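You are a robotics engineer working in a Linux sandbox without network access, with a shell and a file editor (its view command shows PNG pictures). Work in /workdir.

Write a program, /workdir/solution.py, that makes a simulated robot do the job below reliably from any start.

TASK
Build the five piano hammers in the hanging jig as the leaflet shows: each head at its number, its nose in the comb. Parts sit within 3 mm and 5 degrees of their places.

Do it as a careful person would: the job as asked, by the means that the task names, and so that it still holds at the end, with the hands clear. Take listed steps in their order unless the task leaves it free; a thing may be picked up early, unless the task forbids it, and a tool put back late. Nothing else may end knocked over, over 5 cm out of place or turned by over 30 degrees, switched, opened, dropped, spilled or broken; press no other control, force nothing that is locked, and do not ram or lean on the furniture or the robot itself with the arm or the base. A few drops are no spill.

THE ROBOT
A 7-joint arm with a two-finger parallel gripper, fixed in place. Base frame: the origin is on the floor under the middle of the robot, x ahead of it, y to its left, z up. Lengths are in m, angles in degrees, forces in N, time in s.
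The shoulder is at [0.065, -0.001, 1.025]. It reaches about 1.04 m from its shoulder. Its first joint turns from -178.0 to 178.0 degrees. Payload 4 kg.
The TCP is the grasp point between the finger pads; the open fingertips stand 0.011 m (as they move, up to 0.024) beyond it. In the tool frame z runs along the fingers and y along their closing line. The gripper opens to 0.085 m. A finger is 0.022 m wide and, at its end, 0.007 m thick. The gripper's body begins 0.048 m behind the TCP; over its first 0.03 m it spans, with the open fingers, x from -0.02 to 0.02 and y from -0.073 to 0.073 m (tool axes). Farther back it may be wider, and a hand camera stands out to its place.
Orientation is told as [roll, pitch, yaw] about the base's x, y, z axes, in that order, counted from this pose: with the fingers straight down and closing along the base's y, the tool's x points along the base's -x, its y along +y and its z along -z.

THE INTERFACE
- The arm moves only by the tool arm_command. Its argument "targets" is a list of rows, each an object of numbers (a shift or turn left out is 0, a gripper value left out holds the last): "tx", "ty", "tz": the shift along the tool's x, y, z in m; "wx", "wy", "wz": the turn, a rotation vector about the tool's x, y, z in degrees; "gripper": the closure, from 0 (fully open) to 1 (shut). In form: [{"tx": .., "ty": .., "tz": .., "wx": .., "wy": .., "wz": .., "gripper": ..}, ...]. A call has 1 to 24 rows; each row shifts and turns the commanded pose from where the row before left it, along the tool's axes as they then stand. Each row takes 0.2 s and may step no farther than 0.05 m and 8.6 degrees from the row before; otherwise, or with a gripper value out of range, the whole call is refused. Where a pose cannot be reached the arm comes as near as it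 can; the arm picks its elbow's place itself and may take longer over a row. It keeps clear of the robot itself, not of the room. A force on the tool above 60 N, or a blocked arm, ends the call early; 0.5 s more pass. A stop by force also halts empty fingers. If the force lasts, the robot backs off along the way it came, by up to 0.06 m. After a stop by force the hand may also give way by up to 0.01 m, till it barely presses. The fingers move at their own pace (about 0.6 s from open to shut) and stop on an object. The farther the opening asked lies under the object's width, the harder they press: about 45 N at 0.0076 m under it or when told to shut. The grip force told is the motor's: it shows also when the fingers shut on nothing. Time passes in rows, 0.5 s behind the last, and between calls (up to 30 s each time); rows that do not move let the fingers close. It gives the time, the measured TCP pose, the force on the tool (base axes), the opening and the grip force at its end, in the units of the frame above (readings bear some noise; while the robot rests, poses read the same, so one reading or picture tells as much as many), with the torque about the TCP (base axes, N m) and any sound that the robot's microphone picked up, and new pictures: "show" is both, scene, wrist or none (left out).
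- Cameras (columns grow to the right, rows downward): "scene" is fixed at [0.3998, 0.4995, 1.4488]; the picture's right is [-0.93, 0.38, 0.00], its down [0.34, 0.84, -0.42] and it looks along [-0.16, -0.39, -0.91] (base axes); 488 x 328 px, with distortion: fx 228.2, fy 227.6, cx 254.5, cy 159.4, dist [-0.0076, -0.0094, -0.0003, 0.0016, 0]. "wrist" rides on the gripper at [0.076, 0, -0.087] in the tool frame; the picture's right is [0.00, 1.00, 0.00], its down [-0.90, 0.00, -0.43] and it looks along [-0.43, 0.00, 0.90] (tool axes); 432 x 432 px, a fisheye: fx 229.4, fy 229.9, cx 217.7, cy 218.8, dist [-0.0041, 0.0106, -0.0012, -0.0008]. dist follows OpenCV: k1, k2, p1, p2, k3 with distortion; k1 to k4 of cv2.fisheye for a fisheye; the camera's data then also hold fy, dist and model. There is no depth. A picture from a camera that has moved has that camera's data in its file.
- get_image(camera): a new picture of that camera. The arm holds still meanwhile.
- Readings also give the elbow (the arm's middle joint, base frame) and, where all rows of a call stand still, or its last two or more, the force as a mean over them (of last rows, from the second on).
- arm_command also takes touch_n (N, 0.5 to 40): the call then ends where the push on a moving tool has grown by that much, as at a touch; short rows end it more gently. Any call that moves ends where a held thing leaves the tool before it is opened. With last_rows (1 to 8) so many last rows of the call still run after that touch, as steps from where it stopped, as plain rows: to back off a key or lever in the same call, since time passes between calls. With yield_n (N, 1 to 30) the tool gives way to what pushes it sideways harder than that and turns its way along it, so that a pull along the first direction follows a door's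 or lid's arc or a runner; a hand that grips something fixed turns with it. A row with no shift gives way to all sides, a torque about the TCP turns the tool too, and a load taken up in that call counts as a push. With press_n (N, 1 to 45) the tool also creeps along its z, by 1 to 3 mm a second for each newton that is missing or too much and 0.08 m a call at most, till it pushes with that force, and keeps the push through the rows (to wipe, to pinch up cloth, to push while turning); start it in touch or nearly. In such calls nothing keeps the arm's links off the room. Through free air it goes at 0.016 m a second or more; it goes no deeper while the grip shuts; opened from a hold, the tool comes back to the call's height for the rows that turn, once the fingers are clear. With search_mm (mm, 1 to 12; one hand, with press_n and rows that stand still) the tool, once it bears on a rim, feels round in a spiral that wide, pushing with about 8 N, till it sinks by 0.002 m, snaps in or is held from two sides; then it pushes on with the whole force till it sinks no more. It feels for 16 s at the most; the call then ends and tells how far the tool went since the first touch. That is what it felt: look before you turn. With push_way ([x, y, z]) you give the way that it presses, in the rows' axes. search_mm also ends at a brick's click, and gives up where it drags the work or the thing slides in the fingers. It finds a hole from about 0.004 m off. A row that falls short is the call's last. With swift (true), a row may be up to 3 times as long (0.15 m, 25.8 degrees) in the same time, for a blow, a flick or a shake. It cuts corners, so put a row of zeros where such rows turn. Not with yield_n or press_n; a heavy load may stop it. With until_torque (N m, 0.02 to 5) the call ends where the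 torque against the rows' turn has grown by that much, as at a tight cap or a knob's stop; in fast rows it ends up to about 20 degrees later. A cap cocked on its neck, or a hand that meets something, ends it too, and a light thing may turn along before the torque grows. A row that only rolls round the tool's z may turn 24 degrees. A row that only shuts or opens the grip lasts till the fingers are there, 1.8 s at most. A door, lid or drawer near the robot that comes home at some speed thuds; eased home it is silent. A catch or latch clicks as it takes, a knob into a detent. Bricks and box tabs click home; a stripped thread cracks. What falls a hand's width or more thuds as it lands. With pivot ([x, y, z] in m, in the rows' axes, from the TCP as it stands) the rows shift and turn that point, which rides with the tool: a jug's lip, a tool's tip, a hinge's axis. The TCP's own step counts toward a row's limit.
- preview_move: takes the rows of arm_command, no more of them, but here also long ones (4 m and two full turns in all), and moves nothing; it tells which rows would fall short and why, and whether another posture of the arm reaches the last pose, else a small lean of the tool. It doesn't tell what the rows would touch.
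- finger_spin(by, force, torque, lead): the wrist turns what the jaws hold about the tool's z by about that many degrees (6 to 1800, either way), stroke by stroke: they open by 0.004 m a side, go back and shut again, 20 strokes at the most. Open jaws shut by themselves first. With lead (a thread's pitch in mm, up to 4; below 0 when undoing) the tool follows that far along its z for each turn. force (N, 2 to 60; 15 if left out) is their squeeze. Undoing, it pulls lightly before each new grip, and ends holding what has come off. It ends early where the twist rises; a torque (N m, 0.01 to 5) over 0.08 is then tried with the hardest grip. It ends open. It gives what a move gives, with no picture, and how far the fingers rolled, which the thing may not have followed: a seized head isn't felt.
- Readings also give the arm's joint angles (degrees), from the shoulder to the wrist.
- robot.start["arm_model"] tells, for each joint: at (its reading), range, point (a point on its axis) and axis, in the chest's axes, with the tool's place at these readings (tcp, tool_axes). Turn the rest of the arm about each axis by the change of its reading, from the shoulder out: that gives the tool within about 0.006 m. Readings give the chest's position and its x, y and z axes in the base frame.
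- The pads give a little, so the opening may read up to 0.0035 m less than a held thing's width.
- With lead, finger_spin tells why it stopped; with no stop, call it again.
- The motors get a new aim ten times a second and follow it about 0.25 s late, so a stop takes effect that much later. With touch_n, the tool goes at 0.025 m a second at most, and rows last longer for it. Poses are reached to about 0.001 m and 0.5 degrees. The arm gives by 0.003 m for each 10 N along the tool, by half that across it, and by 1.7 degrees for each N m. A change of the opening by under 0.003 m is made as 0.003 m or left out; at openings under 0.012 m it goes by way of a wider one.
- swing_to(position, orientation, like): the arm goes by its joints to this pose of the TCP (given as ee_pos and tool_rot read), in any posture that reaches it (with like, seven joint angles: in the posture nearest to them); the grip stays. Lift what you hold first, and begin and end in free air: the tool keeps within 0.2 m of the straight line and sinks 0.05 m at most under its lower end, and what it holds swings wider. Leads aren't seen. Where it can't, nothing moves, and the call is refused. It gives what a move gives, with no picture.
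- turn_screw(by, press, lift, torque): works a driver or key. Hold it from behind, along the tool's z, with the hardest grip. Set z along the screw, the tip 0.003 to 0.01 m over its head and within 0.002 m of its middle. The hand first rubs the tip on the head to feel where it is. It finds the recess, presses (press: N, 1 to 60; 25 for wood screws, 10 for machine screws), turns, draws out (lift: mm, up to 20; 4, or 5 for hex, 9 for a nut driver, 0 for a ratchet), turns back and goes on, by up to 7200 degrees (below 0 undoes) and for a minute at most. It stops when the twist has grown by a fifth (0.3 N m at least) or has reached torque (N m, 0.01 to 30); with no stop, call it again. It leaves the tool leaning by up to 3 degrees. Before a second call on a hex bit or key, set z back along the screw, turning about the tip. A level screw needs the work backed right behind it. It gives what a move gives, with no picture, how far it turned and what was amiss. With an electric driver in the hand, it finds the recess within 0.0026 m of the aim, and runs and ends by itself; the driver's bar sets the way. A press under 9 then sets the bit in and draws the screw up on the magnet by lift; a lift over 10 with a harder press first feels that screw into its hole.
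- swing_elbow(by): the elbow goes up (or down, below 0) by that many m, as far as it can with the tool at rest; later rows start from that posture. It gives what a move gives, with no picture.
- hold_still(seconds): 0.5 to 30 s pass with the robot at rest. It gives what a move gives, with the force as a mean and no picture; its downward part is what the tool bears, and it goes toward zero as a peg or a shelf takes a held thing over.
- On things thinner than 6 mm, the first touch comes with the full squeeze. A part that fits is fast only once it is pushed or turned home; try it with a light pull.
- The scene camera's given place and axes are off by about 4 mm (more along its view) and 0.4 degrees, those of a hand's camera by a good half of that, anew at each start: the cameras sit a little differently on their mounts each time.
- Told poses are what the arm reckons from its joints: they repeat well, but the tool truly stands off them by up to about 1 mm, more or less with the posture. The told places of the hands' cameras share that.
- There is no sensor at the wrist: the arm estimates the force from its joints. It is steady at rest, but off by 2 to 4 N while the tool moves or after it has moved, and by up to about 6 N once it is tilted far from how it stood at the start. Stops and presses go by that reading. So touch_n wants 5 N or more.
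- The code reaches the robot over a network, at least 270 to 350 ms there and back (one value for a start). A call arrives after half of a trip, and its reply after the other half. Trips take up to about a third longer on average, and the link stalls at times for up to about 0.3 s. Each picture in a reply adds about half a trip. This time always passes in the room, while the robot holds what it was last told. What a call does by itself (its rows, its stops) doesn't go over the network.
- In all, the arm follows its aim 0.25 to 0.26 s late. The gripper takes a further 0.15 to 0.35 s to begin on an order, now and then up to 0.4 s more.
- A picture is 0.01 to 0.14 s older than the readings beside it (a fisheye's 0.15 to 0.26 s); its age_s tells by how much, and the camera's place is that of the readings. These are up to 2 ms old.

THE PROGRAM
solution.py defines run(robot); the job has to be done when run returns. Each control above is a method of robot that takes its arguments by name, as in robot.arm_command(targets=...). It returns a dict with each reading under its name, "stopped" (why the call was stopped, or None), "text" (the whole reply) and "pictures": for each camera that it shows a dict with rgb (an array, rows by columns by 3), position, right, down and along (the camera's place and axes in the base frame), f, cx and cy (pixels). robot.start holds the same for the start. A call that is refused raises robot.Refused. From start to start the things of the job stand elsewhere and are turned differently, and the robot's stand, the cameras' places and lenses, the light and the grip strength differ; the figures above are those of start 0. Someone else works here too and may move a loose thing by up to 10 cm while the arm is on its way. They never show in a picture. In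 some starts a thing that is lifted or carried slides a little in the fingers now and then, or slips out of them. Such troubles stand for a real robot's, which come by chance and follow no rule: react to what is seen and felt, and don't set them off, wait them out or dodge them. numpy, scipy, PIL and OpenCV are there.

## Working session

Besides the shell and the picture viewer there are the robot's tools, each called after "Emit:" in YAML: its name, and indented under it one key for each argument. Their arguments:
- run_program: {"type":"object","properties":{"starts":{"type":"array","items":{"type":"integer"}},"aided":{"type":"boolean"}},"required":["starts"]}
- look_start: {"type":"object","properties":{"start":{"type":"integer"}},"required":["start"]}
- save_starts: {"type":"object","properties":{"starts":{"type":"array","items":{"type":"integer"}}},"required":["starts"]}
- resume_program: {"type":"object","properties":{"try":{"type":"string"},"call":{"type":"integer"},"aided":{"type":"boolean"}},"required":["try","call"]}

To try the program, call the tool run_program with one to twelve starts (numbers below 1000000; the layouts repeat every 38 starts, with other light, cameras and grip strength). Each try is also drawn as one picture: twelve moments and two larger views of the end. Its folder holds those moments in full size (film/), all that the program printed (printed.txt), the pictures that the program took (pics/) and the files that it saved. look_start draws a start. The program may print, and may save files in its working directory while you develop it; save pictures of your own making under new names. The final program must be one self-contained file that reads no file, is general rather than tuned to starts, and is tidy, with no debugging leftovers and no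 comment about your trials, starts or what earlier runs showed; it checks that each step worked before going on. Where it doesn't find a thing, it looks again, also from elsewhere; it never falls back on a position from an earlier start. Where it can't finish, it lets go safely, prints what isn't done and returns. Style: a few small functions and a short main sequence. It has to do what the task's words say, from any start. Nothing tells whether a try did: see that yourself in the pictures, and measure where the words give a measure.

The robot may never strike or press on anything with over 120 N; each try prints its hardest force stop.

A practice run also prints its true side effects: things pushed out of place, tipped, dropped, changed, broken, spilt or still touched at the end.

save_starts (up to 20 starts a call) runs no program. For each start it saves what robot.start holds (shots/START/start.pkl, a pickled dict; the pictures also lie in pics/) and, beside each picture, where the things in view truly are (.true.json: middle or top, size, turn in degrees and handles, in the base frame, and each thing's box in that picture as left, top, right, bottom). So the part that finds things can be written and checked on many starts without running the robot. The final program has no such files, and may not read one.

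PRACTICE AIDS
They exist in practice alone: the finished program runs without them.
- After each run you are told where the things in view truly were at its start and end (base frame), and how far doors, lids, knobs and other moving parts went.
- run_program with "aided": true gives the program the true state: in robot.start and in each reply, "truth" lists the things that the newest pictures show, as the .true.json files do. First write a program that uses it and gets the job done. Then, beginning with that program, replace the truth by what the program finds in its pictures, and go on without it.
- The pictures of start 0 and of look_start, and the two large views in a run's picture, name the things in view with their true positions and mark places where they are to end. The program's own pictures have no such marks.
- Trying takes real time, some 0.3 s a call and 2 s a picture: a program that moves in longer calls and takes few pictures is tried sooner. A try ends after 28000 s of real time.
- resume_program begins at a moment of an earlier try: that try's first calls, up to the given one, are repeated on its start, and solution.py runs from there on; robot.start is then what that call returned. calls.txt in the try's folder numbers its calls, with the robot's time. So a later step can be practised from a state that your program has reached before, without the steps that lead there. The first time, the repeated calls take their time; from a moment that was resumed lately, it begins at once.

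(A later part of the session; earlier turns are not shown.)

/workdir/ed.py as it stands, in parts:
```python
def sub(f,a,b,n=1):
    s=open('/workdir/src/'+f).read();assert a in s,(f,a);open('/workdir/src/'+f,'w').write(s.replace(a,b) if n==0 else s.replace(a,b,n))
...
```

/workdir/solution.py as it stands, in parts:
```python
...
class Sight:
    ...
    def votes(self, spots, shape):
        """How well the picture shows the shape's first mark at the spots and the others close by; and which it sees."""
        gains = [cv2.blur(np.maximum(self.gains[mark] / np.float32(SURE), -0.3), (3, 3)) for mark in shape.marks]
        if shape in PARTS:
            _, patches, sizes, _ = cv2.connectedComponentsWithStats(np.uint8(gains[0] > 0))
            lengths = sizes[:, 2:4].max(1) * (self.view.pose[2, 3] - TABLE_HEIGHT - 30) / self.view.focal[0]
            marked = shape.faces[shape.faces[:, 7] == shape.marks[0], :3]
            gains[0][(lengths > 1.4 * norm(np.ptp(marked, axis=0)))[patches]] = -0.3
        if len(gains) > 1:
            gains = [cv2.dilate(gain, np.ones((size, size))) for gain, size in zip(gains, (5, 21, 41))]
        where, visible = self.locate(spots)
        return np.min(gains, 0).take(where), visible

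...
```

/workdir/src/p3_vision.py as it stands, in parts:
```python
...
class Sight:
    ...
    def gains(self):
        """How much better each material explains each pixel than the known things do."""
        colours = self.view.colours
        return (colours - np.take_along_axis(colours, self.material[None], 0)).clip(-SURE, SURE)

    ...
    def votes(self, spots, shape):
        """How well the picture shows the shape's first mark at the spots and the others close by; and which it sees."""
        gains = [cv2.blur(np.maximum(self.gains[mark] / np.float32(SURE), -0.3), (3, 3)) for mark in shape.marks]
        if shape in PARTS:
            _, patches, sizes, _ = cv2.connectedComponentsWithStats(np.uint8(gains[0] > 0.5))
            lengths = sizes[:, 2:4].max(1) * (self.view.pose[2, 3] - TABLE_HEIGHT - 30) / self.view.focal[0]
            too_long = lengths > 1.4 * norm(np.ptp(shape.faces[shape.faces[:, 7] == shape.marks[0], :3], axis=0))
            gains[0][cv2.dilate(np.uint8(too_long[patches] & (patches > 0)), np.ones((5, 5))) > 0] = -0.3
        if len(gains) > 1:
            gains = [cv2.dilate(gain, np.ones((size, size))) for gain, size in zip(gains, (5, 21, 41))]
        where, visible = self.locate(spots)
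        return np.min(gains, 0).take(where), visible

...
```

```bash
cd /workdir; cat src/p5* src/p6*
```

```text
# ---------------------------------------------------------------- planning

STRAIGHT_LIFT = 30
LOOKING_HEIGHT = 55
SAFE_HEIGHT = 190


@dataclass(eq=False)
class Contact:
    """Two opposite faces of a part that the pads can close on; the pose's y is the closing line."""
    pose: np.ndarray
    width: float
    cost: float = 0


@dataclass(eq=False)
class Reach:
    """How the hand comes down from a top pose to a part, the last stretch plumb; it leaves the same way."""
    cost: float
    part: Thing
    tool: np.ndarray
    opening: int
    top: np.ndarray

    def above(self, height):
        way = (self.top - self.tool)[:3, 3] - STRAIGHT_LIFT * UP
        return shifted(self.tool, min(height, STRAIGHT_LIFT) * UP + max(height - STRAIGHT_LIFT, 0) * way / way[2])

    def at_level(self, level):
        """The pose on the way at which the part is that high over the table, but at looking height at the least."""
        return self.above(max(level - lowest(self.part.shape, self.part.pose), LOOKING_HEIGHT))

    @property
    def grasp(self):
        return inv(self.part.pose) @ self.tool


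@dataclass(eq=False)
class Transfer:
    """How a part is taken and where it is put."""
    part: Thing
    contact: Contact
    taking: Reach
    placing: Reach


def head_contacts(head):
    height = np.ptp(head.corners[:, 2])
    return [Contact(pose(z=2.6), 10.6), Contact(pose(21.1, yaw=90), 77.2, 1), Contact(pose(roll=90), 14.4, 1),
            Contact(pose(36, roll=90), height, 2), Contact(pose(36, 0, height / 5), 10.5, 2)]


# A part is fitted by its first contact; the others serve to move it and turn it over.
CONTACTS = {head: head_contacts(head) for head in HEADS}
CONTACTS[BUTT] = [Contact(pose(z=26), 12), Contact(pose(-13, 0, 27, yaw=90), 48, 1), Contact(pose(z=18, roll=90), 36, 1)]
CONTACTS[SHANK] = [Contact(pose(z=104), 5.7), Contact(pose(z=57.5), 5.7, 1)]
# Where on the pads a contact may lie: aside from their middle, and back from their ends.
PAD_SPOTS = lattice([0, -3, 3, -5, 5, -7, 7, -9, 9], [8, 5.5, 3.5, 2.3, 1.3])
PAD_COSTS = (PAD_SPOTS[:, 0] / 6) ** 2 + 8 / PAD_SPOTS[:, 1] - 1


@lru_cache
def grasps(contact):
    """Tool poses on a contact, in the part's frame: one row for each direction, one column for each pad spot."""
    directions = np.array([pose(pitch=pitch) @ pose(yaw=yaw) for pitch in range(0, 360, 5) for yaw in (0, 180)])
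    spots = np.array([pose(-aside, 0, back - fingertip(contact.width)) for aside, back in PAD_SPOTS])
    return contact.pose @ directions[:, None] @ spots


def alike(thing, either_end=False):
    """All poses in which the thing would look as it does: a shank may be spun, and turned end for end."""
    if thing.shape is not SHANK:
        return thing.pose[None]
    lies = 20 < tilt(thing.pose) < 160
    level = np.degrees(np.arctan2(thing.pose[2, 1], thing.pose[2, 0])) * lies
    ends = [np.eye(4), pose(z=115, pitch=180)][:1 + either_end]
    return np.array([thing.pose @ pose(yaw=level + spin) @ end for spin in range(0, 360, 360 if lies else 30) for end in ends])


def resting(shape, turn):
    """The pose that puts the shape, turned so, on the ground with its middle over the origin."""
    T = frame(np.zeros(3), turn[:3, :3]) @ pose(*-shape.middle)
    return shifted(T, -placed(T, shape.corners)[:, 2].min() * UP)


def rests(shape):
    """The ways to set a part down, each with the disorder that remains."""
    if shape is SHANK:
        return [(resting(shape, pose(pitch=90)), 1)]
    return [(resting(shape, pose(roll=roll)), int(roll != 0)) for roll in (0, 90, -90)]


def lean_cost(tools):
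    lean = 180 - tilt(tools)
    return np.where(lean < 72, (lean / 30) ** 2, np.inf)


def around(corners, points):
    """The points that lie within 30 mm of the box round the corners."""
    for axis, (low, high) in enumerate(zip(corners.min(0) - 30, corners.max(0) + 30)):
        points = points.compress((points[:, axis] > low) & (points[:, axis] < high), 0)
    return points


class Space:
    """The free room over the bench, and the ways to take a part through it."""

    def __init__(self, linkage, things, clutter):
        self.linkage = linkage
        self.fixtures = [thing for thing in things if thing.shape not in PARTS]
        self.points = np.vstack([clutter] + [placed(thing.pose, thing.shape.cloud) for thing in things])

    def gap(self, shape, T, points=None):
        """How near the shape at this pose comes to anything, up to 30 mm."""
        corners, points = placed(T, shape.corners), self.points if points is None else points
        gaps = [shape.gap(around(shape.corners, placed(inv(T), around(corners, points)))).min(initial=30)]
        for fixture in self.fixtures:
            if len(near := around(fixture.shape.corners, placed(inv(fixture.pose), corners))):
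                gaps.append(fixture.shape.gap(near).min())
        return min(lowest(shape, T), *gaps)

    def is_free(self, tools, opening, load, margin):
        """Whether the hand and its load keep the margin at all these tool poses."""
        return all(self.gap(hand_shape(opening), tool) > margin and
                   (not load or self.gap(load.shape, tool @ load.pose) > margin) for tool in tools)

    def clearance(self, reach):
        """The least room that the open hand has along a reach; zero if the part would catch on something."""
        part, least = reach.part, 30
        points = np.vstack([self.points, placed(part.pose, part.shape.cloud)])
        for height in np.arange(0, reach.top[2, 3] - reach.tool[2, 3], 10):
            tool = reach.above(height)
            least = min(least, self.gap(hand_shape(reach.opening), tool, points) + 2.5 * (height == 0))
            if least < 2 or height >= STRAIGHT_LIFT and self.gap(part.shape, tool @ inv(reach.grasp)) < 0.5:
                return 0
        return least

    def reach(self, part, grasp, width):
        """The safest way for the hand to a part that stands so, or None."""
        tool, best = part.pose @ grasp, None
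        if self.gap(hand_shape(round(width)), tool) < 0.25:
            return None
        height = max(SAFE_HEIGHT - lowest(part.shape, part.pose), 90)
        slants = [(0, 0), -tool[:2, 2] / max(-tool[2, 2], 0.7), (0.5, 0), (-0.5, 0), (0, 0.5), (0, -0.5)]
        tops = self.linkage.within_reach(shifted(tool, np.c_[np.multiply(slants, height - STRAIGHT_LIFT), [height] * 6]))
        for cost, play, k in sorted((min(k, 2) + extra, play, k) for extra, play in ((0, 15), (1, 8)) for k in range(6)):
            if best and best.cost <= cost:
                break
            reach = Reach(cost, part, tool, min(round(width + play), FULL_OPENING), tops[k])
            if room := self.clearance(reach):
                reach.cost += (max(6 - room, 0) / 2) ** 2
                best = min(best or reach, reach, key=lambda reach: reach.cost)
        return best

    def best_reach(self, shape, poses, costs, grasp, width, limit=np.inf):
        """The cheapest reach with this grasp to a part at any of the poses, or None."""
        lifted = shifted(poses @ grasp, STRAIGHT_LIFT * UP)
        excess = norm((self.linkage.within_reach(lifted) - lifted)[:, :3, 3], axis=1)
        costs, best = np.where(excess < 12, costs + excess / 2, np.inf), None
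        hopeful = np.argsort(costs)[:min(60, (costs < limit).sum())]
        if not len(hopeful):
            return None
        poses, strain = poses[hopeful], self.linkage.postures(poses[hopeful] @ grasp)[1]
        costs = np.where(strain < 8, costs[hopeful] + strain, np.inf)
        for k in np.argsort(costs)[:30]:
            if costs[k] >= limit:
                break
            reach = self.reach(Thing(shape, poses[k]), grasp, width)
            if reach and reach.cost + costs[k] < limit:
                best, limit = reach, reach.cost + costs[k]
                best.cost = limit
        return best

    def placing(self, shape, goals, costs, grasp, width, limit=np.inf):
        """The cheapest reach to set a held part at a goal, raised as the hand needs, the camera toward the robot."""
        tools = goals @ grasp
        rise = max(0, 1 - lowest(hand_shape(round(width)), tools[0]))
        outward = (unit(tools[:, :2, 3] - self.linkage.base[:2]) * tools[:, :2, 0]).sum(1)
        return self.best_reach(shape, shifted(goals, rise * UP), costs + 1.5 * (1 + outward), grasp, width, limit)

    def pad_spot(self, tools, start, goal, width):
        """Of one direction's grasps, the one that has most pad on the part and clears what is under it; and its cost."""
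        hand, picks = hand_shape(round(width)), start @ tools
        tips = placed(picks, lattice([-11, 11], [-width / 2 - 5, width / 2 + 5], [fingertip(width)])).reshape(-1, 3)
        gaps = np.min([lowest(hand, picks)] + [thing.gap(tips).reshape(-1, 4).min(1) for thing in self.fixtures], 0)
        rise = np.maximum(1 - lowest(hand, goal @ tools), 0)
        costs = np.where((gaps > 0.3) & (rise < 9), PAD_COSTS + 1 / np.maximum(gaps, 0.3) + rise / 2, np.inf)
        return tools[costs.argmin()], costs.min()

    def transfer(self, part, contacts, goals, goal_costs, limit):
        """A good way to take the part to one of the goals, or None. The camera has to see a shank's foot."""
        options, starts = [], alike(part, either_end=True)
        for contact in contacts:
            tools = grasps(contact)
            ends = goals[0] @ tools[:, 0]
            leans = contact.cost + lean_cost(starts[:, None] @ tools[:, 0]) + lean_cost(ends)
            leans += 12 * np.maximum(ends[:, 2, 0], 0) * (part.shape is SHANK)
            options += [(leans[i, k], contact, starts[i], tools[k]) for i, k in np.argwhere(leans < np.inf)]
        best, patience = None, 8
        for cost, contact, start, tools in sorted(options, key=lambda option: option[0]):
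            if patience == 0 or cost + goal_costs.min() >= limit:
                break
            grasp, spot_cost = self.pad_spot(tools, start, goals[0], contact.width)
            taking = self.best_reach(part.shape, start[None], cost + spot_cost, grasp, contact.width, limit - goal_costs.min())
            placing = taking and self.placing(part.shape, goals, taking.cost + goal_costs, grasp, contact.width, limit)
            if placing:
                best, limit = Transfer(part, contact, taking, placing), placing.cost - 0.2
            patience -= bool(best and taking)
        return best

    def free_places(self, spots, origin, rest):
        """Poses for a resting part at the roomiest of the spots near the origin, and what each costs.
        A lying part should point across the arm's way, since the hand has to lean toward its top."""
        room = KDTree(self.points[:, :2]).query(spots[:, :2])[0]
        radius = norm(spots[:, :2] - self.linkage.base[:2], axis=1)
        costs = (np.maximum(90 - room, 0) / 15) ** 2 + norm(spots - origin, axis=1) / 200
        costs += ((radius - np.clip(radius, 330, 600)) / 30) ** 2 + rng.random(len(spots))
        best, yaws = np.argsort(costs)[:12], range(0, 360, 30)
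        poses = np.array([pose(*spot, yaw=yaw) @ rest for spot in spots[best] for yaw in yaws])
        along = (unit(poses[:, :2, 3] - self.linkage.base[:2]) * poses[:, :2, 2]).sum(1)
        return poses, np.repeat(costs[best], len(yaws)) + 4 * along ** 2


# ---------------------------------------------------------------- knowing the bench

WORK_AREA = np.array([(-240, -360), (310, 360)])
# Where the TCP goes to look the bench over, in the jig's frame: place, pitch and yaw.
SURVEY = [(0, 0, 380, 0, 0), (-80, -170, 260, -10, 20), (-90, -200, 240, 0, -90), (130, -150, 290, 0, -90),
          (0, 40, 215, 0, -90), (-130, 100, 220, 0, -90), (-80, 170, 260, -10, -20), (-90, 200, 240, 0, 90),
          (130, 150, 290, 0, 90), (0, -40, 215, 0, 90), (-130, -100, 220, 0, 90)]


def on_board(board, shape, sights):
    """Yields the head if it hangs on one of the board's pegs."""
    for peg in PEGS:
        head = Thing(shape, board.pose @ pose(*peg, 39.5, pitch=3))
        near = nearest(sights, head.middle, 6)
        if colour_support(head, near) > -0.2 and head_colour(head, near) == shape.marks[0]:
            if borne_out(head := refit(head, near), near):
                yield head


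def in_block(block, sights):
    """Yields the shanks that stand in the block."""
    for y in range(-80, 81, 40):
        shank = Thing(SHANK, block.pose @ pose(0, y, 6))
        near = nearest(sights, shank.middle, 6)
        if edge_support(shank := fit_edges(shank, near, IN_HOLE / 2), near) > 0.5:
            yield shank


class Bench:
    """What is known of the bench, and the moves that depend on it."""

    def __init__(self, arm):
        self.arm, self.jig = arm, None
        self.loose, self.seated = [], {}
        self.doubts = []  # parts that may lie somewhere and want a closer look, each with how likely it is
        self.column = arm.linkage.base + [(*point, z) for point in oval((0, 0), 55, 55) for z in range(700, 1100, 20)]
        self.clutter = self.column
        self.descent = None  # the reach along which the hand has come down

    def things(self, *but):
        return [thing for thing in (self.jig, *self.seated.values(), *self.loose) if thing and thing not in but]

    def space(self, *but):
        return Space(self.arm.linkage, self.things(*but), self.clutter)

    def spots(self, heights, step=5, rim=0):
        """Points over the work area."""
        x, y = (np.arange(low - rim, high + rim, step) for low, high in WORK_AREA.T)
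        return placed(self.jig.pose, lattice(x, y, heights))

    def sight(self, view, but=None):
        load = self.arm.load
        return Sight(view, self.things(but) + ([load.at(view.hand.pose @ load.pose)] if load and load is not but else []))

    def missing(self, shape):
        return (5 if shape in (BUTT, SHANK) else 1) > sum(thing.shape is shape for thing in self.things())

    def doubt(self, part):
        """Have a part looked for anew, from close by."""
        self.loose.remove(part)
        self.doubts.append((1, part))

    def rise(self, goal=None):
        """Go back up the way the hand came down, to its top or to a pose on it."""
        reach, arm = self.descent, self.arm
        if reach:
            lift = reach.tool[2, 3] + STRAIGHT_LIFT - arm.pose[2, 3]
            if lift > 3:
                arm.move(shifted(arm.pose, lift * UP), step=10)
            arm.move(reach.top if goal is None else goal)
        self.descent = None

    def cross(self, start, end):
        """Go to the start and swing over to the end, if there is room all the way; tells whether there is."""
        arm, linkage = self.arm, self.arm.linkage
        first, _ = linkage.solve(start[None], arm.angles[None])
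        last, strain = linkage.postures(end[None], arm.angles)
        legs = int(abs((last - first) / (1, 1, 1.5, 1, 1.5, 1, 2.2)).max()) + 1
        angles = np.linspace(first[0], last[0], 24 * legs + 1)
        tools = linkage.forward(angles)[0]
        if strain > 20 or not self.space().is_free(tools, arm.opening, arm.load, 16):
            return False
        self.rise(start)
        if norm(difference(arm.pose, start)) > 2.5:
            arm.move(start)
        for k in range(24, len(tools), 24):
            arm.swing(tools[k - 18:k + 1:6], angles[k])
        return True

    def go_over(self, goal):
        """Take the hand up, and across at a safe height to over the goal."""
        self.rise()
        for level in TABLE_HEIGHT + np.arange(SAFE_HEIGHT, 520, 25):
            ends = np.array([shifted(T, max(level - T[2, 3], 0) * UP) for T in (self.arm.pose, goal)])
            if self.cross(*self.arm.linkage.within_reach(ends)):
                return
        raise Setback("there is no free way for the arm")

    def carry(self, reach):
        """Take the load over to a reach as low as there is room, so that it cannot fall far.
        The last stretch may come in from the front."""
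        arm, space = self.arm, self.space()
        for level, front in lattice(range(55, SAFE_HEIGHT, 22), (0, 60)):
            way = shifted(reach.at_level(level), np.outer(np.linspace(front, 0, 5), -self.jig.pose[:3, 0]))
            start = self.descent.at_level(level) if self.descent else arm.pose
            if space.is_free(way, arm.opening, arm.load, 6) and self.cross(start, way[0]):
                note("  carried at", level, front)  #DEV
                arm.move(way[-1], step=20)
                break
        else:
            note("  carried high")  #DEV
            self.go_over(reach.top)
            arm.move(reach.top)
        self.descent = reach

    def look_from(self, goal):
        self.go_over(goal)
        return self.arm.look(goal)

    def look_near(self, goal):
        """A picture from the goal or from as close above it as the arm gets, in a list that may be empty."""
        linkage, space = self.arm.linkage, self.space()
        goals = linkage.within_reach(shifted(goal, np.outer(range(195, -1, -15), UP)))
        goals = np.array([*takewhile(lambda goal: space.is_free([goal], FULL_OPENING, None, 20), goals)])
        return [self.look_from(goal) for goal in goals[linkage.postures(goals)[1] < 10][-1:]] if len(goals) else []

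    def check_below(self, reach, views):
        """See that nothing round the foot of a reach has been moved."""
        sights = [self.sight(view) for view in views]
        for thing in self.loose:
            if thing.shape is not LEAFLET and norm((thing.middle - reach.tool[:3, 3])[:2]) < 170 and not still_there(thing, sights):
                self.loose.remove(thing)
                raise Setback(f"the {thing.shape.name} has moved")

    def views_below(self):
        """Pictures from looking height on the present reach, and from both sides of it where there is room."""
        arm, space, tool = self.arm, self.space(), self.descent.above(LOOKING_HEIGHT)
        views = [arm.look(tool, step=25)]
        for side in (-1, 1):
            way = arm.linkage.within_reach(shifted(tool, np.outer([10, 20, 30], side * unit(tool[:3, 1] * (1, 1, 0)))))
            if space.is_free(way, arm.opening, arm.load, 6):
                views.append(arm.look(way[-1]))
        arm.move(tool)
        return views

    def views_over(self, spread):
        """Pictures of the whole work area, from places that are varied by the spread."""
        views = []
        for x, y, z, pitch, yaw in SURVEY:
            x, y, yaw = rng.uniform(-spread, spread, 3) + (x, y, yaw)
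            views += self.look_near(self.jig.pose @ pose(x, y, z, 0, pitch, yaw) @ FINGERS_DOWN)
        return views

    def views_of_doubts(self):
        """Close pictures from four sides of the two likeliest places of parts that are still missing."""
        views, places = [], []
        for _, part in sorted(self.doubts, key=lambda doubt: -doubt[0]):
            if self.missing(part.shape) and len(places) < 2 and all(norm(part.middle - place) > 50 for place in places):
                places.append(part.middle)
                for yaw in (-90, 0, 90, 180):
                    views += self.look_near(frame(part.middle + 75 * UP, self.jig.pose[:3, :3]) @ pose(yaw=yaw) @ FINGERS_DOWN)
        self.doubts = []
        return views

    def find_jig(self):
        """Look down from high up all round the front of the robot until the jig shows."""
        arm, base, sights = self.arm, self.arm.linkage.base, []
        arm.move(arm.linkage.within_reach(shifted(arm.pose, max(TABLE_HEIGHT + 410 - arm.pose[2, 3], 0) * UP)))
        spots = base + lattice(*[np.arange(-800, 800, 8)] * 2, [TABLE_HEIGHT + 28])
        spots = spots[abs(norm(spots[:, :2] - base[:2], axis=1) - 500) < 250]
        for bearing in sorted(range(-130, 71, 40), key=lambda bearing: abs(bearing - np.degrees(arm.angles[0]))):
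            goal = pose(*base, yaw=bearing + rng.uniform(-5, 5)) @ pose(400, 0, TABLE_HEIGHT + 410, yaw=-30) @ FINGERS_DOWN
            sights.append(Sight(self.look_from(goal), []))
            if jig := find_fixture(JIG, sights[-2:], spots):
                return jig
        raise Setback("the jig is not to be seen")

    def calibrate(self):
        """Find the jig, and fit its place and the way the camera sits on the hand to views from all round."""
        self.jig = self.find_jig()
        unknown = lattice(range(-300, 500, 20), range(-500, 500, 20), [165])
        unknown[unknown[:, 0] > 200, 2] = 265
        self.clutter = np.vstack([self.column, placed(self.jig.pose, unknown)])
        views = self.views_over(0)
        sights = [Sight(view, []) for view in views]
        self.jig = fit_edges(self.jig, sights, [*2 * FLAT, 2, 2, 4, 0.3, 0.3, 0.3], (8, 6, 5, 4, 3, 2, 1.5, 1.5))
        if not borne_out(self.jig, sights):
            raise Setback("the jig is not where it seemed to be")
        self.arm.mount = inv(views[0].told) @ views[0].pose
        note("jig", self.jig.pose[:3, 3].round(1), "%.1f" % heading(self.jig.pose), "mount", difference(np.eye(4), self.arm.mount).round(2), "support %.2f" % edge_support(self.jig, sights))  #DEV
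        return views

    def survey(self):
        """Look the bench over, from further places if need be, until every part is accounted for."""
        self.rise()
        self.arm.grip(FULL_OPENING)
        views = self.calibrate() if np.allclose(self.arm.mount, np.eye(4)) else self.views_over(0)
        self.forget_moved(views)
        for spread in (0, 50, 80):
            views += self.views_of_doubts() or (self.views_over(spread) if spread else [])
            self.search(views, spread)
            if not any(map(self.missing, PARTS)):
                return

    def forget_moved(self, views):
        """Keep only the things that the views still show where they were."""
        sights = [self.sight(view) for view in views]
        gone = [thing for thing in self.things(self.jig) if not still_there(thing, nearest(sights, thing.middle))]
        for thing in gone: note("  gone", thing.shape.name, thing.middle.round())  #DEV
        self.loose = [thing for thing in self.loose if thing not in gone]
        self.seated = {seat: part for seat, part in self.seated.items() if part not in gone}

    def search(self, views, rim):
        """Find the things that are missing, and the clutter."""
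        sights = [self.sight(view) for view in views]

        def enter(shape, finds):
            while self.missing(shape) and (thing := next(finds, None)):
                if shape not in PARTS or all(part.gap(thing.middle[None]) > 0 for part in self.things() if part.shape is shape):
                    note("  found", thing.shape.name, placed(inv(self.jig.pose), thing.middle[None])[0].round(), "tilt %.0f" % tilt(thing.pose))  #DEV
                    self.loose.append(thing)
                    for sight in sights:
                        sight.paint(thing)

        behind = placed(self.jig.pose, lattice(range(180, 400, 10), range(-200, 200, 10), [60]))
        for shape, spots in ((LEAFLET, behind), (BLOCK, self.spots([28], rim=rim)), (BOARD, self.spots([14], rim=rim))):
            if self.missing(shape):
                enter(shape, iter([find_fixture(shape, sights, spots)]))
        holders = {thing.shape: thing for thing in self.loose}
        if BLOCK in holders:
            enter(SHANK, in_block(holders[BLOCK], sights))
        if BOARD in holders:
            for shape in HEADS:
                enter(shape, on_board(holders[BOARD], shape, sights))
        over_jig = placed(self.jig.pose, lattice(range(-50, 95, 5), range(-130, 131, 5), range(46, 180, 12)))
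        spots = np.vstack([self.spots([4, 12, 22, 34], rim=rim), over_jig])
        for shape in (*HEADS, BUTT, SHANK):
            enter(shape, find_parts(shape, sights, spots, self.doubts))
        self.mark_clutter(sights)

    def mark_clutter(self, sights):
        """Keep off wherever no view shows the bare table; farther off outside the work area."""
        spots = self.spots([0], 8, 70)
        where, seen = zip(*(sight.locate(spots) for sight in sights))
        bare = [sight.view.colours[TABLE].take(pixels) > -30 for sight, pixels in zip(sights, where)]
        spots = spots[np.any(seen, 0) & ~np.logical_and(seen, bare).any(0)]
        spots = spots[np.min([thing.gap(spots + 5 * UP) for thing in self.things()], 0) > 7]
        outside = spots[abs(placed(inv(self.jig.pose), spots)[:, 1]) > WORK_AREA[1, 1] + 40]
        self.clutter = np.vstack([self.column, spots + 5 * UP, spots + 16 * UP, outside + 50 * UP, outside + 90 * UP])
```

```bash
cd /workdir; cat src/p7*; sed -n 255,268p src/p3_vision.py; cat tf.py build.py ed.py
```

```text
# ---------------------------------------------------------------- handling parts

# Where the further attempts at a hole aim: along and across the hand.
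FURTHER_AIMS = [(0, 0), (0, 0), (1.5, 0), (-1.5, 0), (0, 1.3), (0, -1.3), (3, 0), (-3, 0)]


def inspect(bench, part, planned):
    """Come down close over a part and measure it there."""
    bench.rise()
    bench.arm.grip(planned.opening)
    views = [bench.look_from(planned.top)]
    bench.check_below(planned, views)
    bench.descent = planned
    sights = [bench.sight(view, part) for view in views + bench.views_below()]
    seen = refit(planned.part, sights)
    note("  inspect", difference(planned.part.pose, seen.pose).round(1), "low %.1f" % lowest(part.shape, seen.pose), "edges %.2f" % edge_support(seen, sights))  #DEV
    if not borne_out(seen, sights):
        other = fit_part(part.shape, part.middle, sights)
        seen = other if edge_support(other, sights) > edge_support(seen, sights) + 0.08 else seen
    if edge_support(seen, sights) < 0.42 or norm(difference(planned.part.pose, seen.pose)) > 12:
        bench.doubt(part)
        raise Setback(f"the {part.shape.name} does not lie as it seemed to")
    height = lowest(part.shape, seen.pose)
    part.pose = shifted(seen.pose, -height * UP) if abs(height) < 1.5 else seen.pose


def centred(held, contact):
    """A part's pose in the tool frame once the pads have squared it up."""
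    T = held @ contact.pose
    square = Rotation.align_vectors([(0, np.sign(T[1, 1]), 0)], [T[:3, 1]])[0].as_matrix()
    return frame(T[:3, 3] * (1, 0, 1), square @ T[:3, :3]) @ inv(contact.pose)


def pick(bench, plan):
    """Close the fingers on a part as planned. For a lying shank the fingertips first feel for the table."""
    arm, part, width = bench.arm, plan.part, plan.contact.width
    inspect(bench, part, plan.taking)
    tool = part.pose @ plan.taking.grasp
    tool = shifted(tool, max(0, 1 - lowest(hand_shape(round(width)), tool)) * UP)
    reach = bench.space(part).reach(part, inv(part.pose) @ tool, width)
    if not reach:
        raise Setback(f"there is no room to take the {part.shape.name}")
    if reach.opening != plan.taking.opening:
        arm.grip(reach.opening)
    bench.descent = reach
    for height in (STRAIGHT_LIFT, 4, 0):
        arm.move(reach.above(height), step=10, touch_n=10)
    if part.shape is SHANK and abs(tilt(part.pose) - 90) < 10:
        arm.press(0, 1)
    held = inv(arm.pose) @ part.pose
    note("  at", difference(arm.pose, tool).round(1))  #DEV
    arm.grip(0)
    note("  gripped", arm.reading["grip_width"], "force", arm.reading["wrist_force"])  #DEV
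    if not -3.5 < arm.opening - width < 2.5:
        arm.grip(reach.opening)
        raise Setback(f"the fingers missed the {part.shape.name}")
    bench.loose.remove(part)
    arm.load = part.at(centred(held, plan.contact))


def measure_load(bench, views):
    """Find how the part sits in the fingers now; it may have slid. It shows at the same pixels in all views."""
    load, tool = bench.arm.load, views[0].hand.pose
    sights = [bench.sight(view, load) for view in views]
    for sight in sights:
        sight.view = copy(sight.view)
        sight.view.pose = views[0].pose
    pads, guess = tool @ pose(z=fingertip(bench.arm.opening) - 8), load.at(tool @ load.pose)
    kept = fit_edges(guess, sights, (0.7, 0.3, 0.7, 0.3, 1, 0.3), pivot=pads)
    slides = pads @ twist(rng.normal(size=(400, 6)) * (3, 0, 4, 0, 15, 0)) @ inv(pads) @ guess.pose
    slid = fit_roughly(load.shape, slides, sights, (2, 0, 2, 0, 4, 0), axes=tool[:3, :3])
    slid = fit_edges(slid, sights, (2, 0.3, 2, 0.3, 4, 0.3), (4, 3, 2, 1.5, 1.5), pivot=pads)
    best = slid if edge_support(slid, sights) > edge_support(kept, sights) + 0.1 else kept
    note("  load", difference(inv(guess.pose) @ pads, inv(kept.pose) @ pads).round(1), "%.2f" % edge_support(kept, sights), "SLID" if best is slid else "alt", difference(inv(guess.pose) @ pads, inv(slid.pose) @ pads).round(1), "%.2f" % edge_support(slid, sights))  #DEV
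    load.pose = inv(tool) @ best.pose


def bring_down(bench):
    """Bring the load to looking height, changing the reach if it has slid; gives the pictures from there."""
    arm = bench.arm
    for _ in range(3):
        views, planned = bench.views_below(), bench.descent
        measure_load(bench, views)
        bench.check_below(planned, views)
        if norm(difference(planned.grasp, inv(arm.load.pose))) < 5:
            return views
        reach = bench.space().best_reach(arm.load.shape, planned.part.pose[None], 0, inv(arm.load.pose), arm.opening)
        if not reach:
            break
        bench.descent = reach
    raise Setback(f"the {arm.load.shape.name} has slid too far in the fingers")


def take_aim(bench, seat, views):
    """The pose at which the held part would be home, by what the views show of the thing that takes it."""
    sights = [bench.sight(view) for view in views]
    jig = fit_edges(bench.jig, sights, (1, 1, 0.3, 0.01, 0.01, 0.3), (2, 1.5, 1.5))
    home = jig.pose @ seat.pose
    note("  jig", difference(bench.jig.pose, jig.pose).round(2), "%.2f" % edge_support(jig, sights))  #DEV
    if not seat.under:
        return home
    under = bench.seated[seat.under]
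    leeway = (0.7, 0.7, 0.2, 0.5, 0.5, 2) if under.shape is BUTT else (0.5, 0.5, 0.2, 1.5, 1.5, 0.01)
    under.pose = fit_edges(under, sights, leeway, (4, 3, 2, 1.5, 1.5)).pose
    off = difference(home, under.pose @ inv(seat.under.pose) @ seat.pose)
    note("  under", difference(jig.pose @ seat.under.pose, under.pose).round(2), "mouth", off[:3].round(2), "%.2f" % edge_support(under, sights))  #DEV
    return home @ pose(*off[:2], yaw=-off[1] if seat.shape in HEADS else 0)


def insert(bench, seat):
    """Push the held part into its seat, aiming anew after each miss."""
    arm, spin = bench.arm, inv(bench.jig.pose @ seat.pose) @ bench.descent.part.pose
    for aim in FURTHER_AIMS:
        views = bring_down(bench)
        views.append(arm.look(bench.descent.above(STRAIGHT_LIFT), step=15, touch_n=10))
        measure_load(bench, views)
        tool = take_aim(bench, seat, views) @ spin @ inv(arm.load.pose)
        across = unit(tool[:3, 1] * (1, 1, 0))
        tool = shifted(tool, aim[0] * np.cross(across, UP) + aim[1] * across)
        for height in (STRAIGHT_LIFT, seat.depth + 3):
            arm.move(shifted(tool, height * UP), step=10, touch_n=10)
        note("  at", difference(arm.pose, shifted(tool, (seat.depth + 3) * UP)).round(1))  #DEV
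        way = arm.pose[2, 3] - tool[2, 3]
        short = way - arm.press(way, 2.8)
        note("  short %.1f" % short)  #DEV
        if short < 3.5:
            return
        if short > seat.depth - 2:
            arm.load.pose = inv(arm.pose) @ shifted(arm.pose @ arm.load.pose, (seat.depth - short) * UP)
        arm.move(shifted(tool, STRAIGHT_LIFT * UP), step=10)
    raise Setback(f"the {seat.name} would not go in")


def release(bench):
    """Let go, back off and take pictures of the part."""
    arm, reach = bench.arm, bench.descent
    arm.grip(reach.opening)
    reach.tool = arm.pose
    arm.move(reach.above(STRAIGHT_LIFT), step=15)
    return [bench.sight(view) for view in bench.views_below()]


def fit_in(bench, reach, seat):
    """Put the held part into its seat, let go and see that it stays there."""
    bench.carry(reach)
    insert(bench, seat)
    sights, home = release(bench), bench.jig.pose @ seat.pose
    guess = Thing(seat.shape, home @ pose(2, pitch=3) if seat.shape in HEADS else home)
    part = fit_edges(guess, sights, (1.5, 1.5, 1, 2, 2, 0.01 if seat.shape is SHANK else 2), (5, 3, 2, 1.5, 1.5))
    note("  seated", difference(home, part.pose).round(1), "%.2f" % edge_support(part, sights))  #DEV
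    bench.seated[seat] = part
    if edge_support(part, sights) < 0.45:
        raise Setback(f"the {seat.name} may not have stayed in its place")


def set_down(bench, reach):
    """Lower the held part until it touches the table, let go and see how it came to rest."""
    arm, shape = bench.arm, reach.part.shape
    bench.carry(reach)
    bring_down(bench)
    for height in (STRAIGHT_LIFT, 5):
        arm.move(shifted(reach.part.pose, height * UP) @ inv(arm.load.pose), step=10, touch_n=10)
    arm.press(5, 1)
    spots = reach.part.middle * (1, 1, 0) + lattice(range(-60, 61, 4), range(-60, 61, 4), TABLE_HEIGHT + np.array([4, 12, 22]))
    part = next(find_parts(shape, release(bench), spots, bench.doubts), None)
    bench.loose += filter(None, [part])
    if not part or shape is not SHANK and abs(tilt(part.pose) - tilt(reach.part.pose)) > 30:
        raise Setback(f"the {shape.name} did not stay as it was put")
    part.disorder = int(tilt(part.pose) > 30)


def empty_hand(bench):
    """Go up, and put down on a free spot what is still in the fingers: upright, else lying, else as it is held."""
    bench.rise()
    arm, load, space = bench.arm, bench.arm.load, bench.space()
    if load:
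        turns = [pose(pitch=pitch) @ FINGERS_DOWN @ load.pose for pitch in (-60, 60, 0)]
        for rest in [rest for rest, _ in rests(load.shape)] + [resting(load.shape, turn) for turn in turns]:
            goals, costs = space.free_places(bench.spots([0], 15, -70), arm.pose[:3, 3], rest)
            if reach := space.placing(load.shape, goals, costs + lean_cost(rest @ inv(load.pose)), inv(load.pose), arm.opening):
                return set_down(bench, reach)
        raise Setback(f"there is no room to put the {load.shape.name} down")


# ---------------------------------------------------------------- the job

@dataclass(eq=False)
class Seat:
    """A part's place in the jig's frame, how deep it goes in there, and the seat of the part that takes it."""
    name: str
    shape: Shape
    pose: np.ndarray
    depth: float
    under: "Seat" = None


BUTT_SEATS = [Seat(f"butt {number}", BUTT, pose(0, y, 16), 12) for number, y in zip(NUMBERS, POCKETS)]
SHANK_SEATS = [Seat(f"shank {number}", SHANK, seat.pose @ pose(z=22), 14, seat) for number, seat in zip(NUMBERS, BUTT_SEATS)]
HEAD_SEATS = [Seat(head.name, head, seat.pose @ pose(z=112), 10, seat) for head, seat in zip(HEADS, SHANK_SEATS)]
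SEATS = BUTT_SEATS + SHANK_SEATS + HEAD_SEATS
PATIENCE = 7  # how often one step is taken up anew


def best_move(bench, part, seat, limit, *ignored):
    """The cheapest way on for a part: into the seat, or to a free spot where it is in less disorder.
    Gives the transfer and the seat that it fills, or None."""
    space, contacts, best = bench.space(part, *ignored), CONTACTS[part.shape], None
    if part.shape is seat.shape:
        goals = alike(Thing(seat.shape, bench.jig.pose @ seat.pose))
        if plan := space.transfer(part, contacts[:1], goals, np.zeros(len(goals)), limit):
            best, limit = (plan, seat), plan.placing.cost
    for rest, disorder in rests(part.shape):
        detour = 8 + 10 * disorder
        if disorder < part.disorder and detour < limit:
            goals, costs = space.free_places(bench.spots([0], 15, -70), part.middle, rest)
            if plan := space.transfer(part, contacts, goals, costs + detour, limit):
                best, limit = (plan, None), plan.placing.cost
    return best


def crowds_jig(bench, part):
    """Whether a loose part lies on the jig or close beside it."""
    x, y, z = placed(inv(bench.jig.pose), placed(part.pose, part.shape.cloud)).T
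    return z.max() < 70 and np.hypot(x, np.maximum(abs(y) - POCKETS[0], 0)).min() < 85


def next_move(bench, seat):
    """What to do toward filling a seat: clear the jig, else move the seat's part, else a part that is in its way."""
    loose = sorted((part for part in bench.loose if part.shape in PARTS), key=lambda part: norm(part.middle - bench.jig.middle))
    wanted = [part for part in loose if part.shape is seat.shape]
    crowding = [part for part in loose if crowds_jig(bench, part)]
    for parts, limit in ((crowding, 50), (wanted, 8), (wanted, 50)):
        for part in parts:
            if move := best_move(bench, part, seat, limit):
                return move
    for part in wanted:
        near = [other for other in loose if other is not part and norm(other.middle - part.middle) < 110]
        if best_move(bench, part, seat, 50, *near):
            for other in sorted(near, key=lambda other: norm(other.middle - part.middle)):
                if move := best_move(bench, other, seat, 50):
                    return move
    for part in wanted:
        bench.doubt(part)
    raise Setback(f"no part for {seat.name} is within reach")


def open_seats(bench):
    return [seat for seat in SEATS if seat not in bench.seated]


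def build(bench):
    """Fill the open seats in the leaflet's order."""
    while seats := open_seats(bench):
        plan, seat = next_move(bench, seats[0])
        note("MOVE", plan.part.shape.name, "to", seat.name if seat else (placed(inv(bench.jig.pose), plan.placing.part.middle[None])[0].round(), "tilt %.0f" % tilt(plan.placing.part.pose)), "t", bench.arm.reading["t"], "w", plan.contact.width, "cost %.1f %.1f" % (plan.taking.cost, plan.placing.cost), "lean %.0f %.0f" % (180 - tilt(plan.taking.tool), 180 - tilt(plan.placing.tool)))  #DEV
        pick(bench, plan)
        if seat:
            fit_in(bench, plan.placing, seat)
        else:
            set_down(bench, plan.placing)


def run(robot):
    bench, setbacks = Bench(Arm(robot)), Counter()
    while setbacks[len(bench.seated)] < PATIENCE:
        try:
            empty_hand(bench)
            bench.survey()
            if not open_seats(bench):
                print("All five hammers stand in the jig.")
                return
            build(bench)
        except (Setback, robot.Refused) as setback:
            print(f"Looking again, because {setback}.")
        setbacks[len(bench.seated)] += 1
    with suppress(Setback, robot.Refused):
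        empty_hand(bench)
        bench.rise()
    print("Not done:", ", ".join(seat.name for seat in open_seats(bench)) or "the last check")
def fit_roughly(shape, poses, sights, spread, keep=8, axes=np.eye(3)):
    """Improve the best of the poses by ever smaller random steps along and about the axes, judged by colours and edges."""
    faces, edges = rng.permutation(shape.faces)[:450 if shape in PARTS else 250], rng.permutation(shape.edges)[:200]
    weight = 5 * shape.step * len(faces) / len(shape.faces) * len(shape.edges) / len(edges)

    def merit(poses):
        if len(poses) > 100:
            return np.r_[merit(poses[:len(poses) // 2]), merit(poses[len(poses) // 2:])]
        gain, area = colour_match(faces, poses, sights)
        grain = sum(sight.grain_match(edges, poses) for sight in sights if shape in PARTS)
        return gain + weight * grain - 0.03 * np.maximum(-12 - lowest(shape, poses), 0) * area

    merits = merit(poses)
    for done in np.linspace(0, 1, 12):
"""tf.py runs: first-survey recognition against the truth; saves the benches in bn/"""
from rep import *
from state import Dummy,start_of,SH
import truths,re
from multiprocessing import Pool
os.makedirs('bn',exist_ok=True)
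def survey_of(run):
    k=int(re.match(r'\[(\d+)',[l for l in open('runs/%s/out.txt'%run) if ' mount ' in l][0])[1])
    return views(run,0,k)[-11:]
def bench0(run):
    b=Bench(Arm(Dummy(start_of(run))));J,b.arm.mount=mount_of(run);b.jig=Thing(JIG,J);return b
def compare(things,T):
    out=[];left=[t for t in things if t.shape in PARTS];worst=0
    for t in T:
        if not t['name'].startswith('hammer'): continue
        c=np.multiply(t['centre'],1000);kind=t['name'].split()[1]
        m=min((p for p in left if p.shape.name.startswith(kind)),key=lambda p:norm(p.middle-c),default=None)
        if m is None or norm(m.middle-c)>12: out.append('MISSED %s %s tilt %d'%(kind,c,t['tilt']));continue
        left.remove(m);e=norm(m.middle-c);dt=abs(tilt(m.pose)-t['tilt'])
        if kind=='shank': dt=min(dt,abs(180-tilt(m.pose)-t['tilt']))
        if e>3.5 or dt>6: out.append('OFF %s %s by %s tilt %.0f/%d'%(m.shape.name,c,(m.middle-c).round(1),tilt(m.pose),t['tilt']))
    return out+['EXTRA %s %s'%(p.shape.name,p.middle.round()) for p in left]+['NO '+s.name for s in(BLOCK,BOARD,LEAFLET) if not any(t.shape is s for t in things)]
def save_bench(run,b): pickle.dump(([(t.shape.name,t.pose) for t in b.loose],b.clutter),open('bn/%s.pkl'%run,'wb'))
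def load_bench(run):
    b=bench0(run);L,b.clutter=pickle.load(open('bn/%s.pkl'%run,'rb'));b.loose=[Thing(SH[n],T) for n,T in L];return b
def one(run):
    LOG.clear();t0=time.process_time();V=survey_of(run);b=bench0(run);b.search(V,0);save_bench(run,b)
    open('v/%s.txt'%run,'w').write('\n'.join(LOG)+'\n');n=int(run.split('start')[1])%38
    print(run,n,'%.0fs'%(time.process_time()-t0),'fits',sum('  fit' in l for l in LOG),*compare(b.loose,truths.things(n)),sep=' | ',flush=True)
def runs(args): return [os.path.basename(f) for a in args for f in sorted(glob.glob('runs/'+a))]
if __name__=='__main__': Pool(2).map(one,runs(sys.argv[1:]),1)
"""build.py [final | extra.py]: concatenates src into solution.py"""
import glob,sys
src=''.join(open(f).read() for f in sorted(glob.glob('/workdir/src/p*.py')))
if sys.argv[1:]==['final']:
    src=''.join(l for l in src.splitlines(True) if not l.rstrip().endswith('#DEV'))
else:
    src+='''

import pickle,time,traceback
_log=open("out.txt","w")
np.set_printoptions(precision=2,suppress=True,linewidth=170)
_calls=[]
def note(*a): _log.write("[%d] "%len(_calls)+" ".join(map(str,a))+"\\n");_log.flush()
def print(*a): note("PRINT",*a)
class Recorder:
    def __init__(s,robot): s.robot=robot;s.start=robot.start;s.Refused=robot.Refused;s.f=open("calls.pkl","wb");pickle.dump(("start",{},robot.start),s.f)
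    def __getattr__(s,name):
        def call(**k):
            _calls.append(name)
            try: r=getattr(s.robot,name)(**k)
            except s.Refused as e: pickle.dump((name,k,str(e)),s.f);s.f.flush();raise
            pickle.dump((name,k,r),s.f);s.f.flush();return r
        return call
'''+''.join(open(f).read() for f in sys.argv[1:])+'''
_run=run
def run(robot):
    try: _run(Recorder(robot))
    except Exception: note(traceback.format_exc())
    note("END cpu %.0f"%time.process_time())
'''
open('/workdir/solution.py','w').write(src)
def sub(f,a,b,n=1):
    s=open('/workdir/src/'+f).read();assert a in s,(f,a);open('/workdir/src/'+f,'w').write(s.replace(a,b) if n==0 else s.replace(a,b,n))
def span(f,a,b,new):
    s=open('/workdir/src/'+f).read();i=s.index(a);j=s.index(b,i) if b else len(s);open('/workdir/src/'+f,'w').write(s[:i]+new+s[j:])
```

```bash
cd /workdir; export OMP_NUM_THREADS=1 OPENBLAS_NUM_THREADS=1; nproc; ls runs | tr '\n' ' '
python - <<'E'
from ed import *
sub('p3_vision.py','np.uint8(gains[0] > 0.5))','np.uint8(gains[0] > 0))')
sub('p3_vision.py','np.ones((5, 5))) > 0] = -0.3','np.ones((5, 5))) > 0] /= 4')
E
python build.py; time python tf.py '013*' '015*' '016_start79'
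```

```text
1
002_start1 004_start0 005_start0 006_start0 007_start29 008_start0 009_start9 010_start11 010_start14 010_start15 010_start2 010_start20 010_start21 010_start24 010_start27 010_start30 010_start34 010_start35 010_start5 012_start1 013_start0 013_start11 013_start14 013_start19 013_start2 013_start3 013_start30 013_start37 013_start4 013_start5 013_start6 013_start9 014_start19 015_start38 015_start39 015_start40 015_start41 015_start42 015_start43 015_start44 015_start45 015_start46 015_start47 015_start48 015_start49 016_start106 016_start113 016_start76 016_start79 016_start81 016_start85 017_start57 013_start11 | 11 | 24s | fits | 13
013_start0 | 0 | 24s | fits | 14
013_start14 | 14 | 24s | fits | 13
013_start19 | 19 | 26s | fits | 14 | EXTRA shank [ 309. -523.  804.]
013_start2 | 2 | 25s | fits | 13
013_start3 | 3 | 31s | fits | 13
013_start37 | 37 | 26s | fits | 14
013_start30 | 30 | 37s | fits | 13
013_start5 | 5 | 21s | fits | 13
013_start4 | 4 | 22s | fits | 13
013_start6 | 6 | 20s | fits | 13
015_start38 | 0 | 27s | fits | 13
013_start9 | 9 | 53s | fits | 24 | MISSED head [625. -34. 754.] tilt 11
015_start39 | 1 | 19s | fits | 13
015_start41 | 3 | 22s | fits | 13
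015_start40 | 2 | 50s | fits | 13
015_start42 | 4 | 18s | fits | 13
015_start44 | 6 | 20s | fits | 14
015_start43 | 5 | 22s | fits | 13
015_start46 | 8 | 19s | fits | 13
015_start45 | 7 | 31s | fits | 20
015_start48 | 10 | 18s | fits | 15
015_start47 | 9 | 35s | fits | 16 | MISSED head [625. -34. 754.] tilt 11 | EXTRA head 22 [181. 542. 749.]
015_start49 | 11 | 21s | fits | 13
016_start79 | 3 | 41s | fits | 20 | MISSED butt [464. 310. 758.] tilt 0
real	6m15.769s
user	11m12.721s
sys	0m3.544s
```

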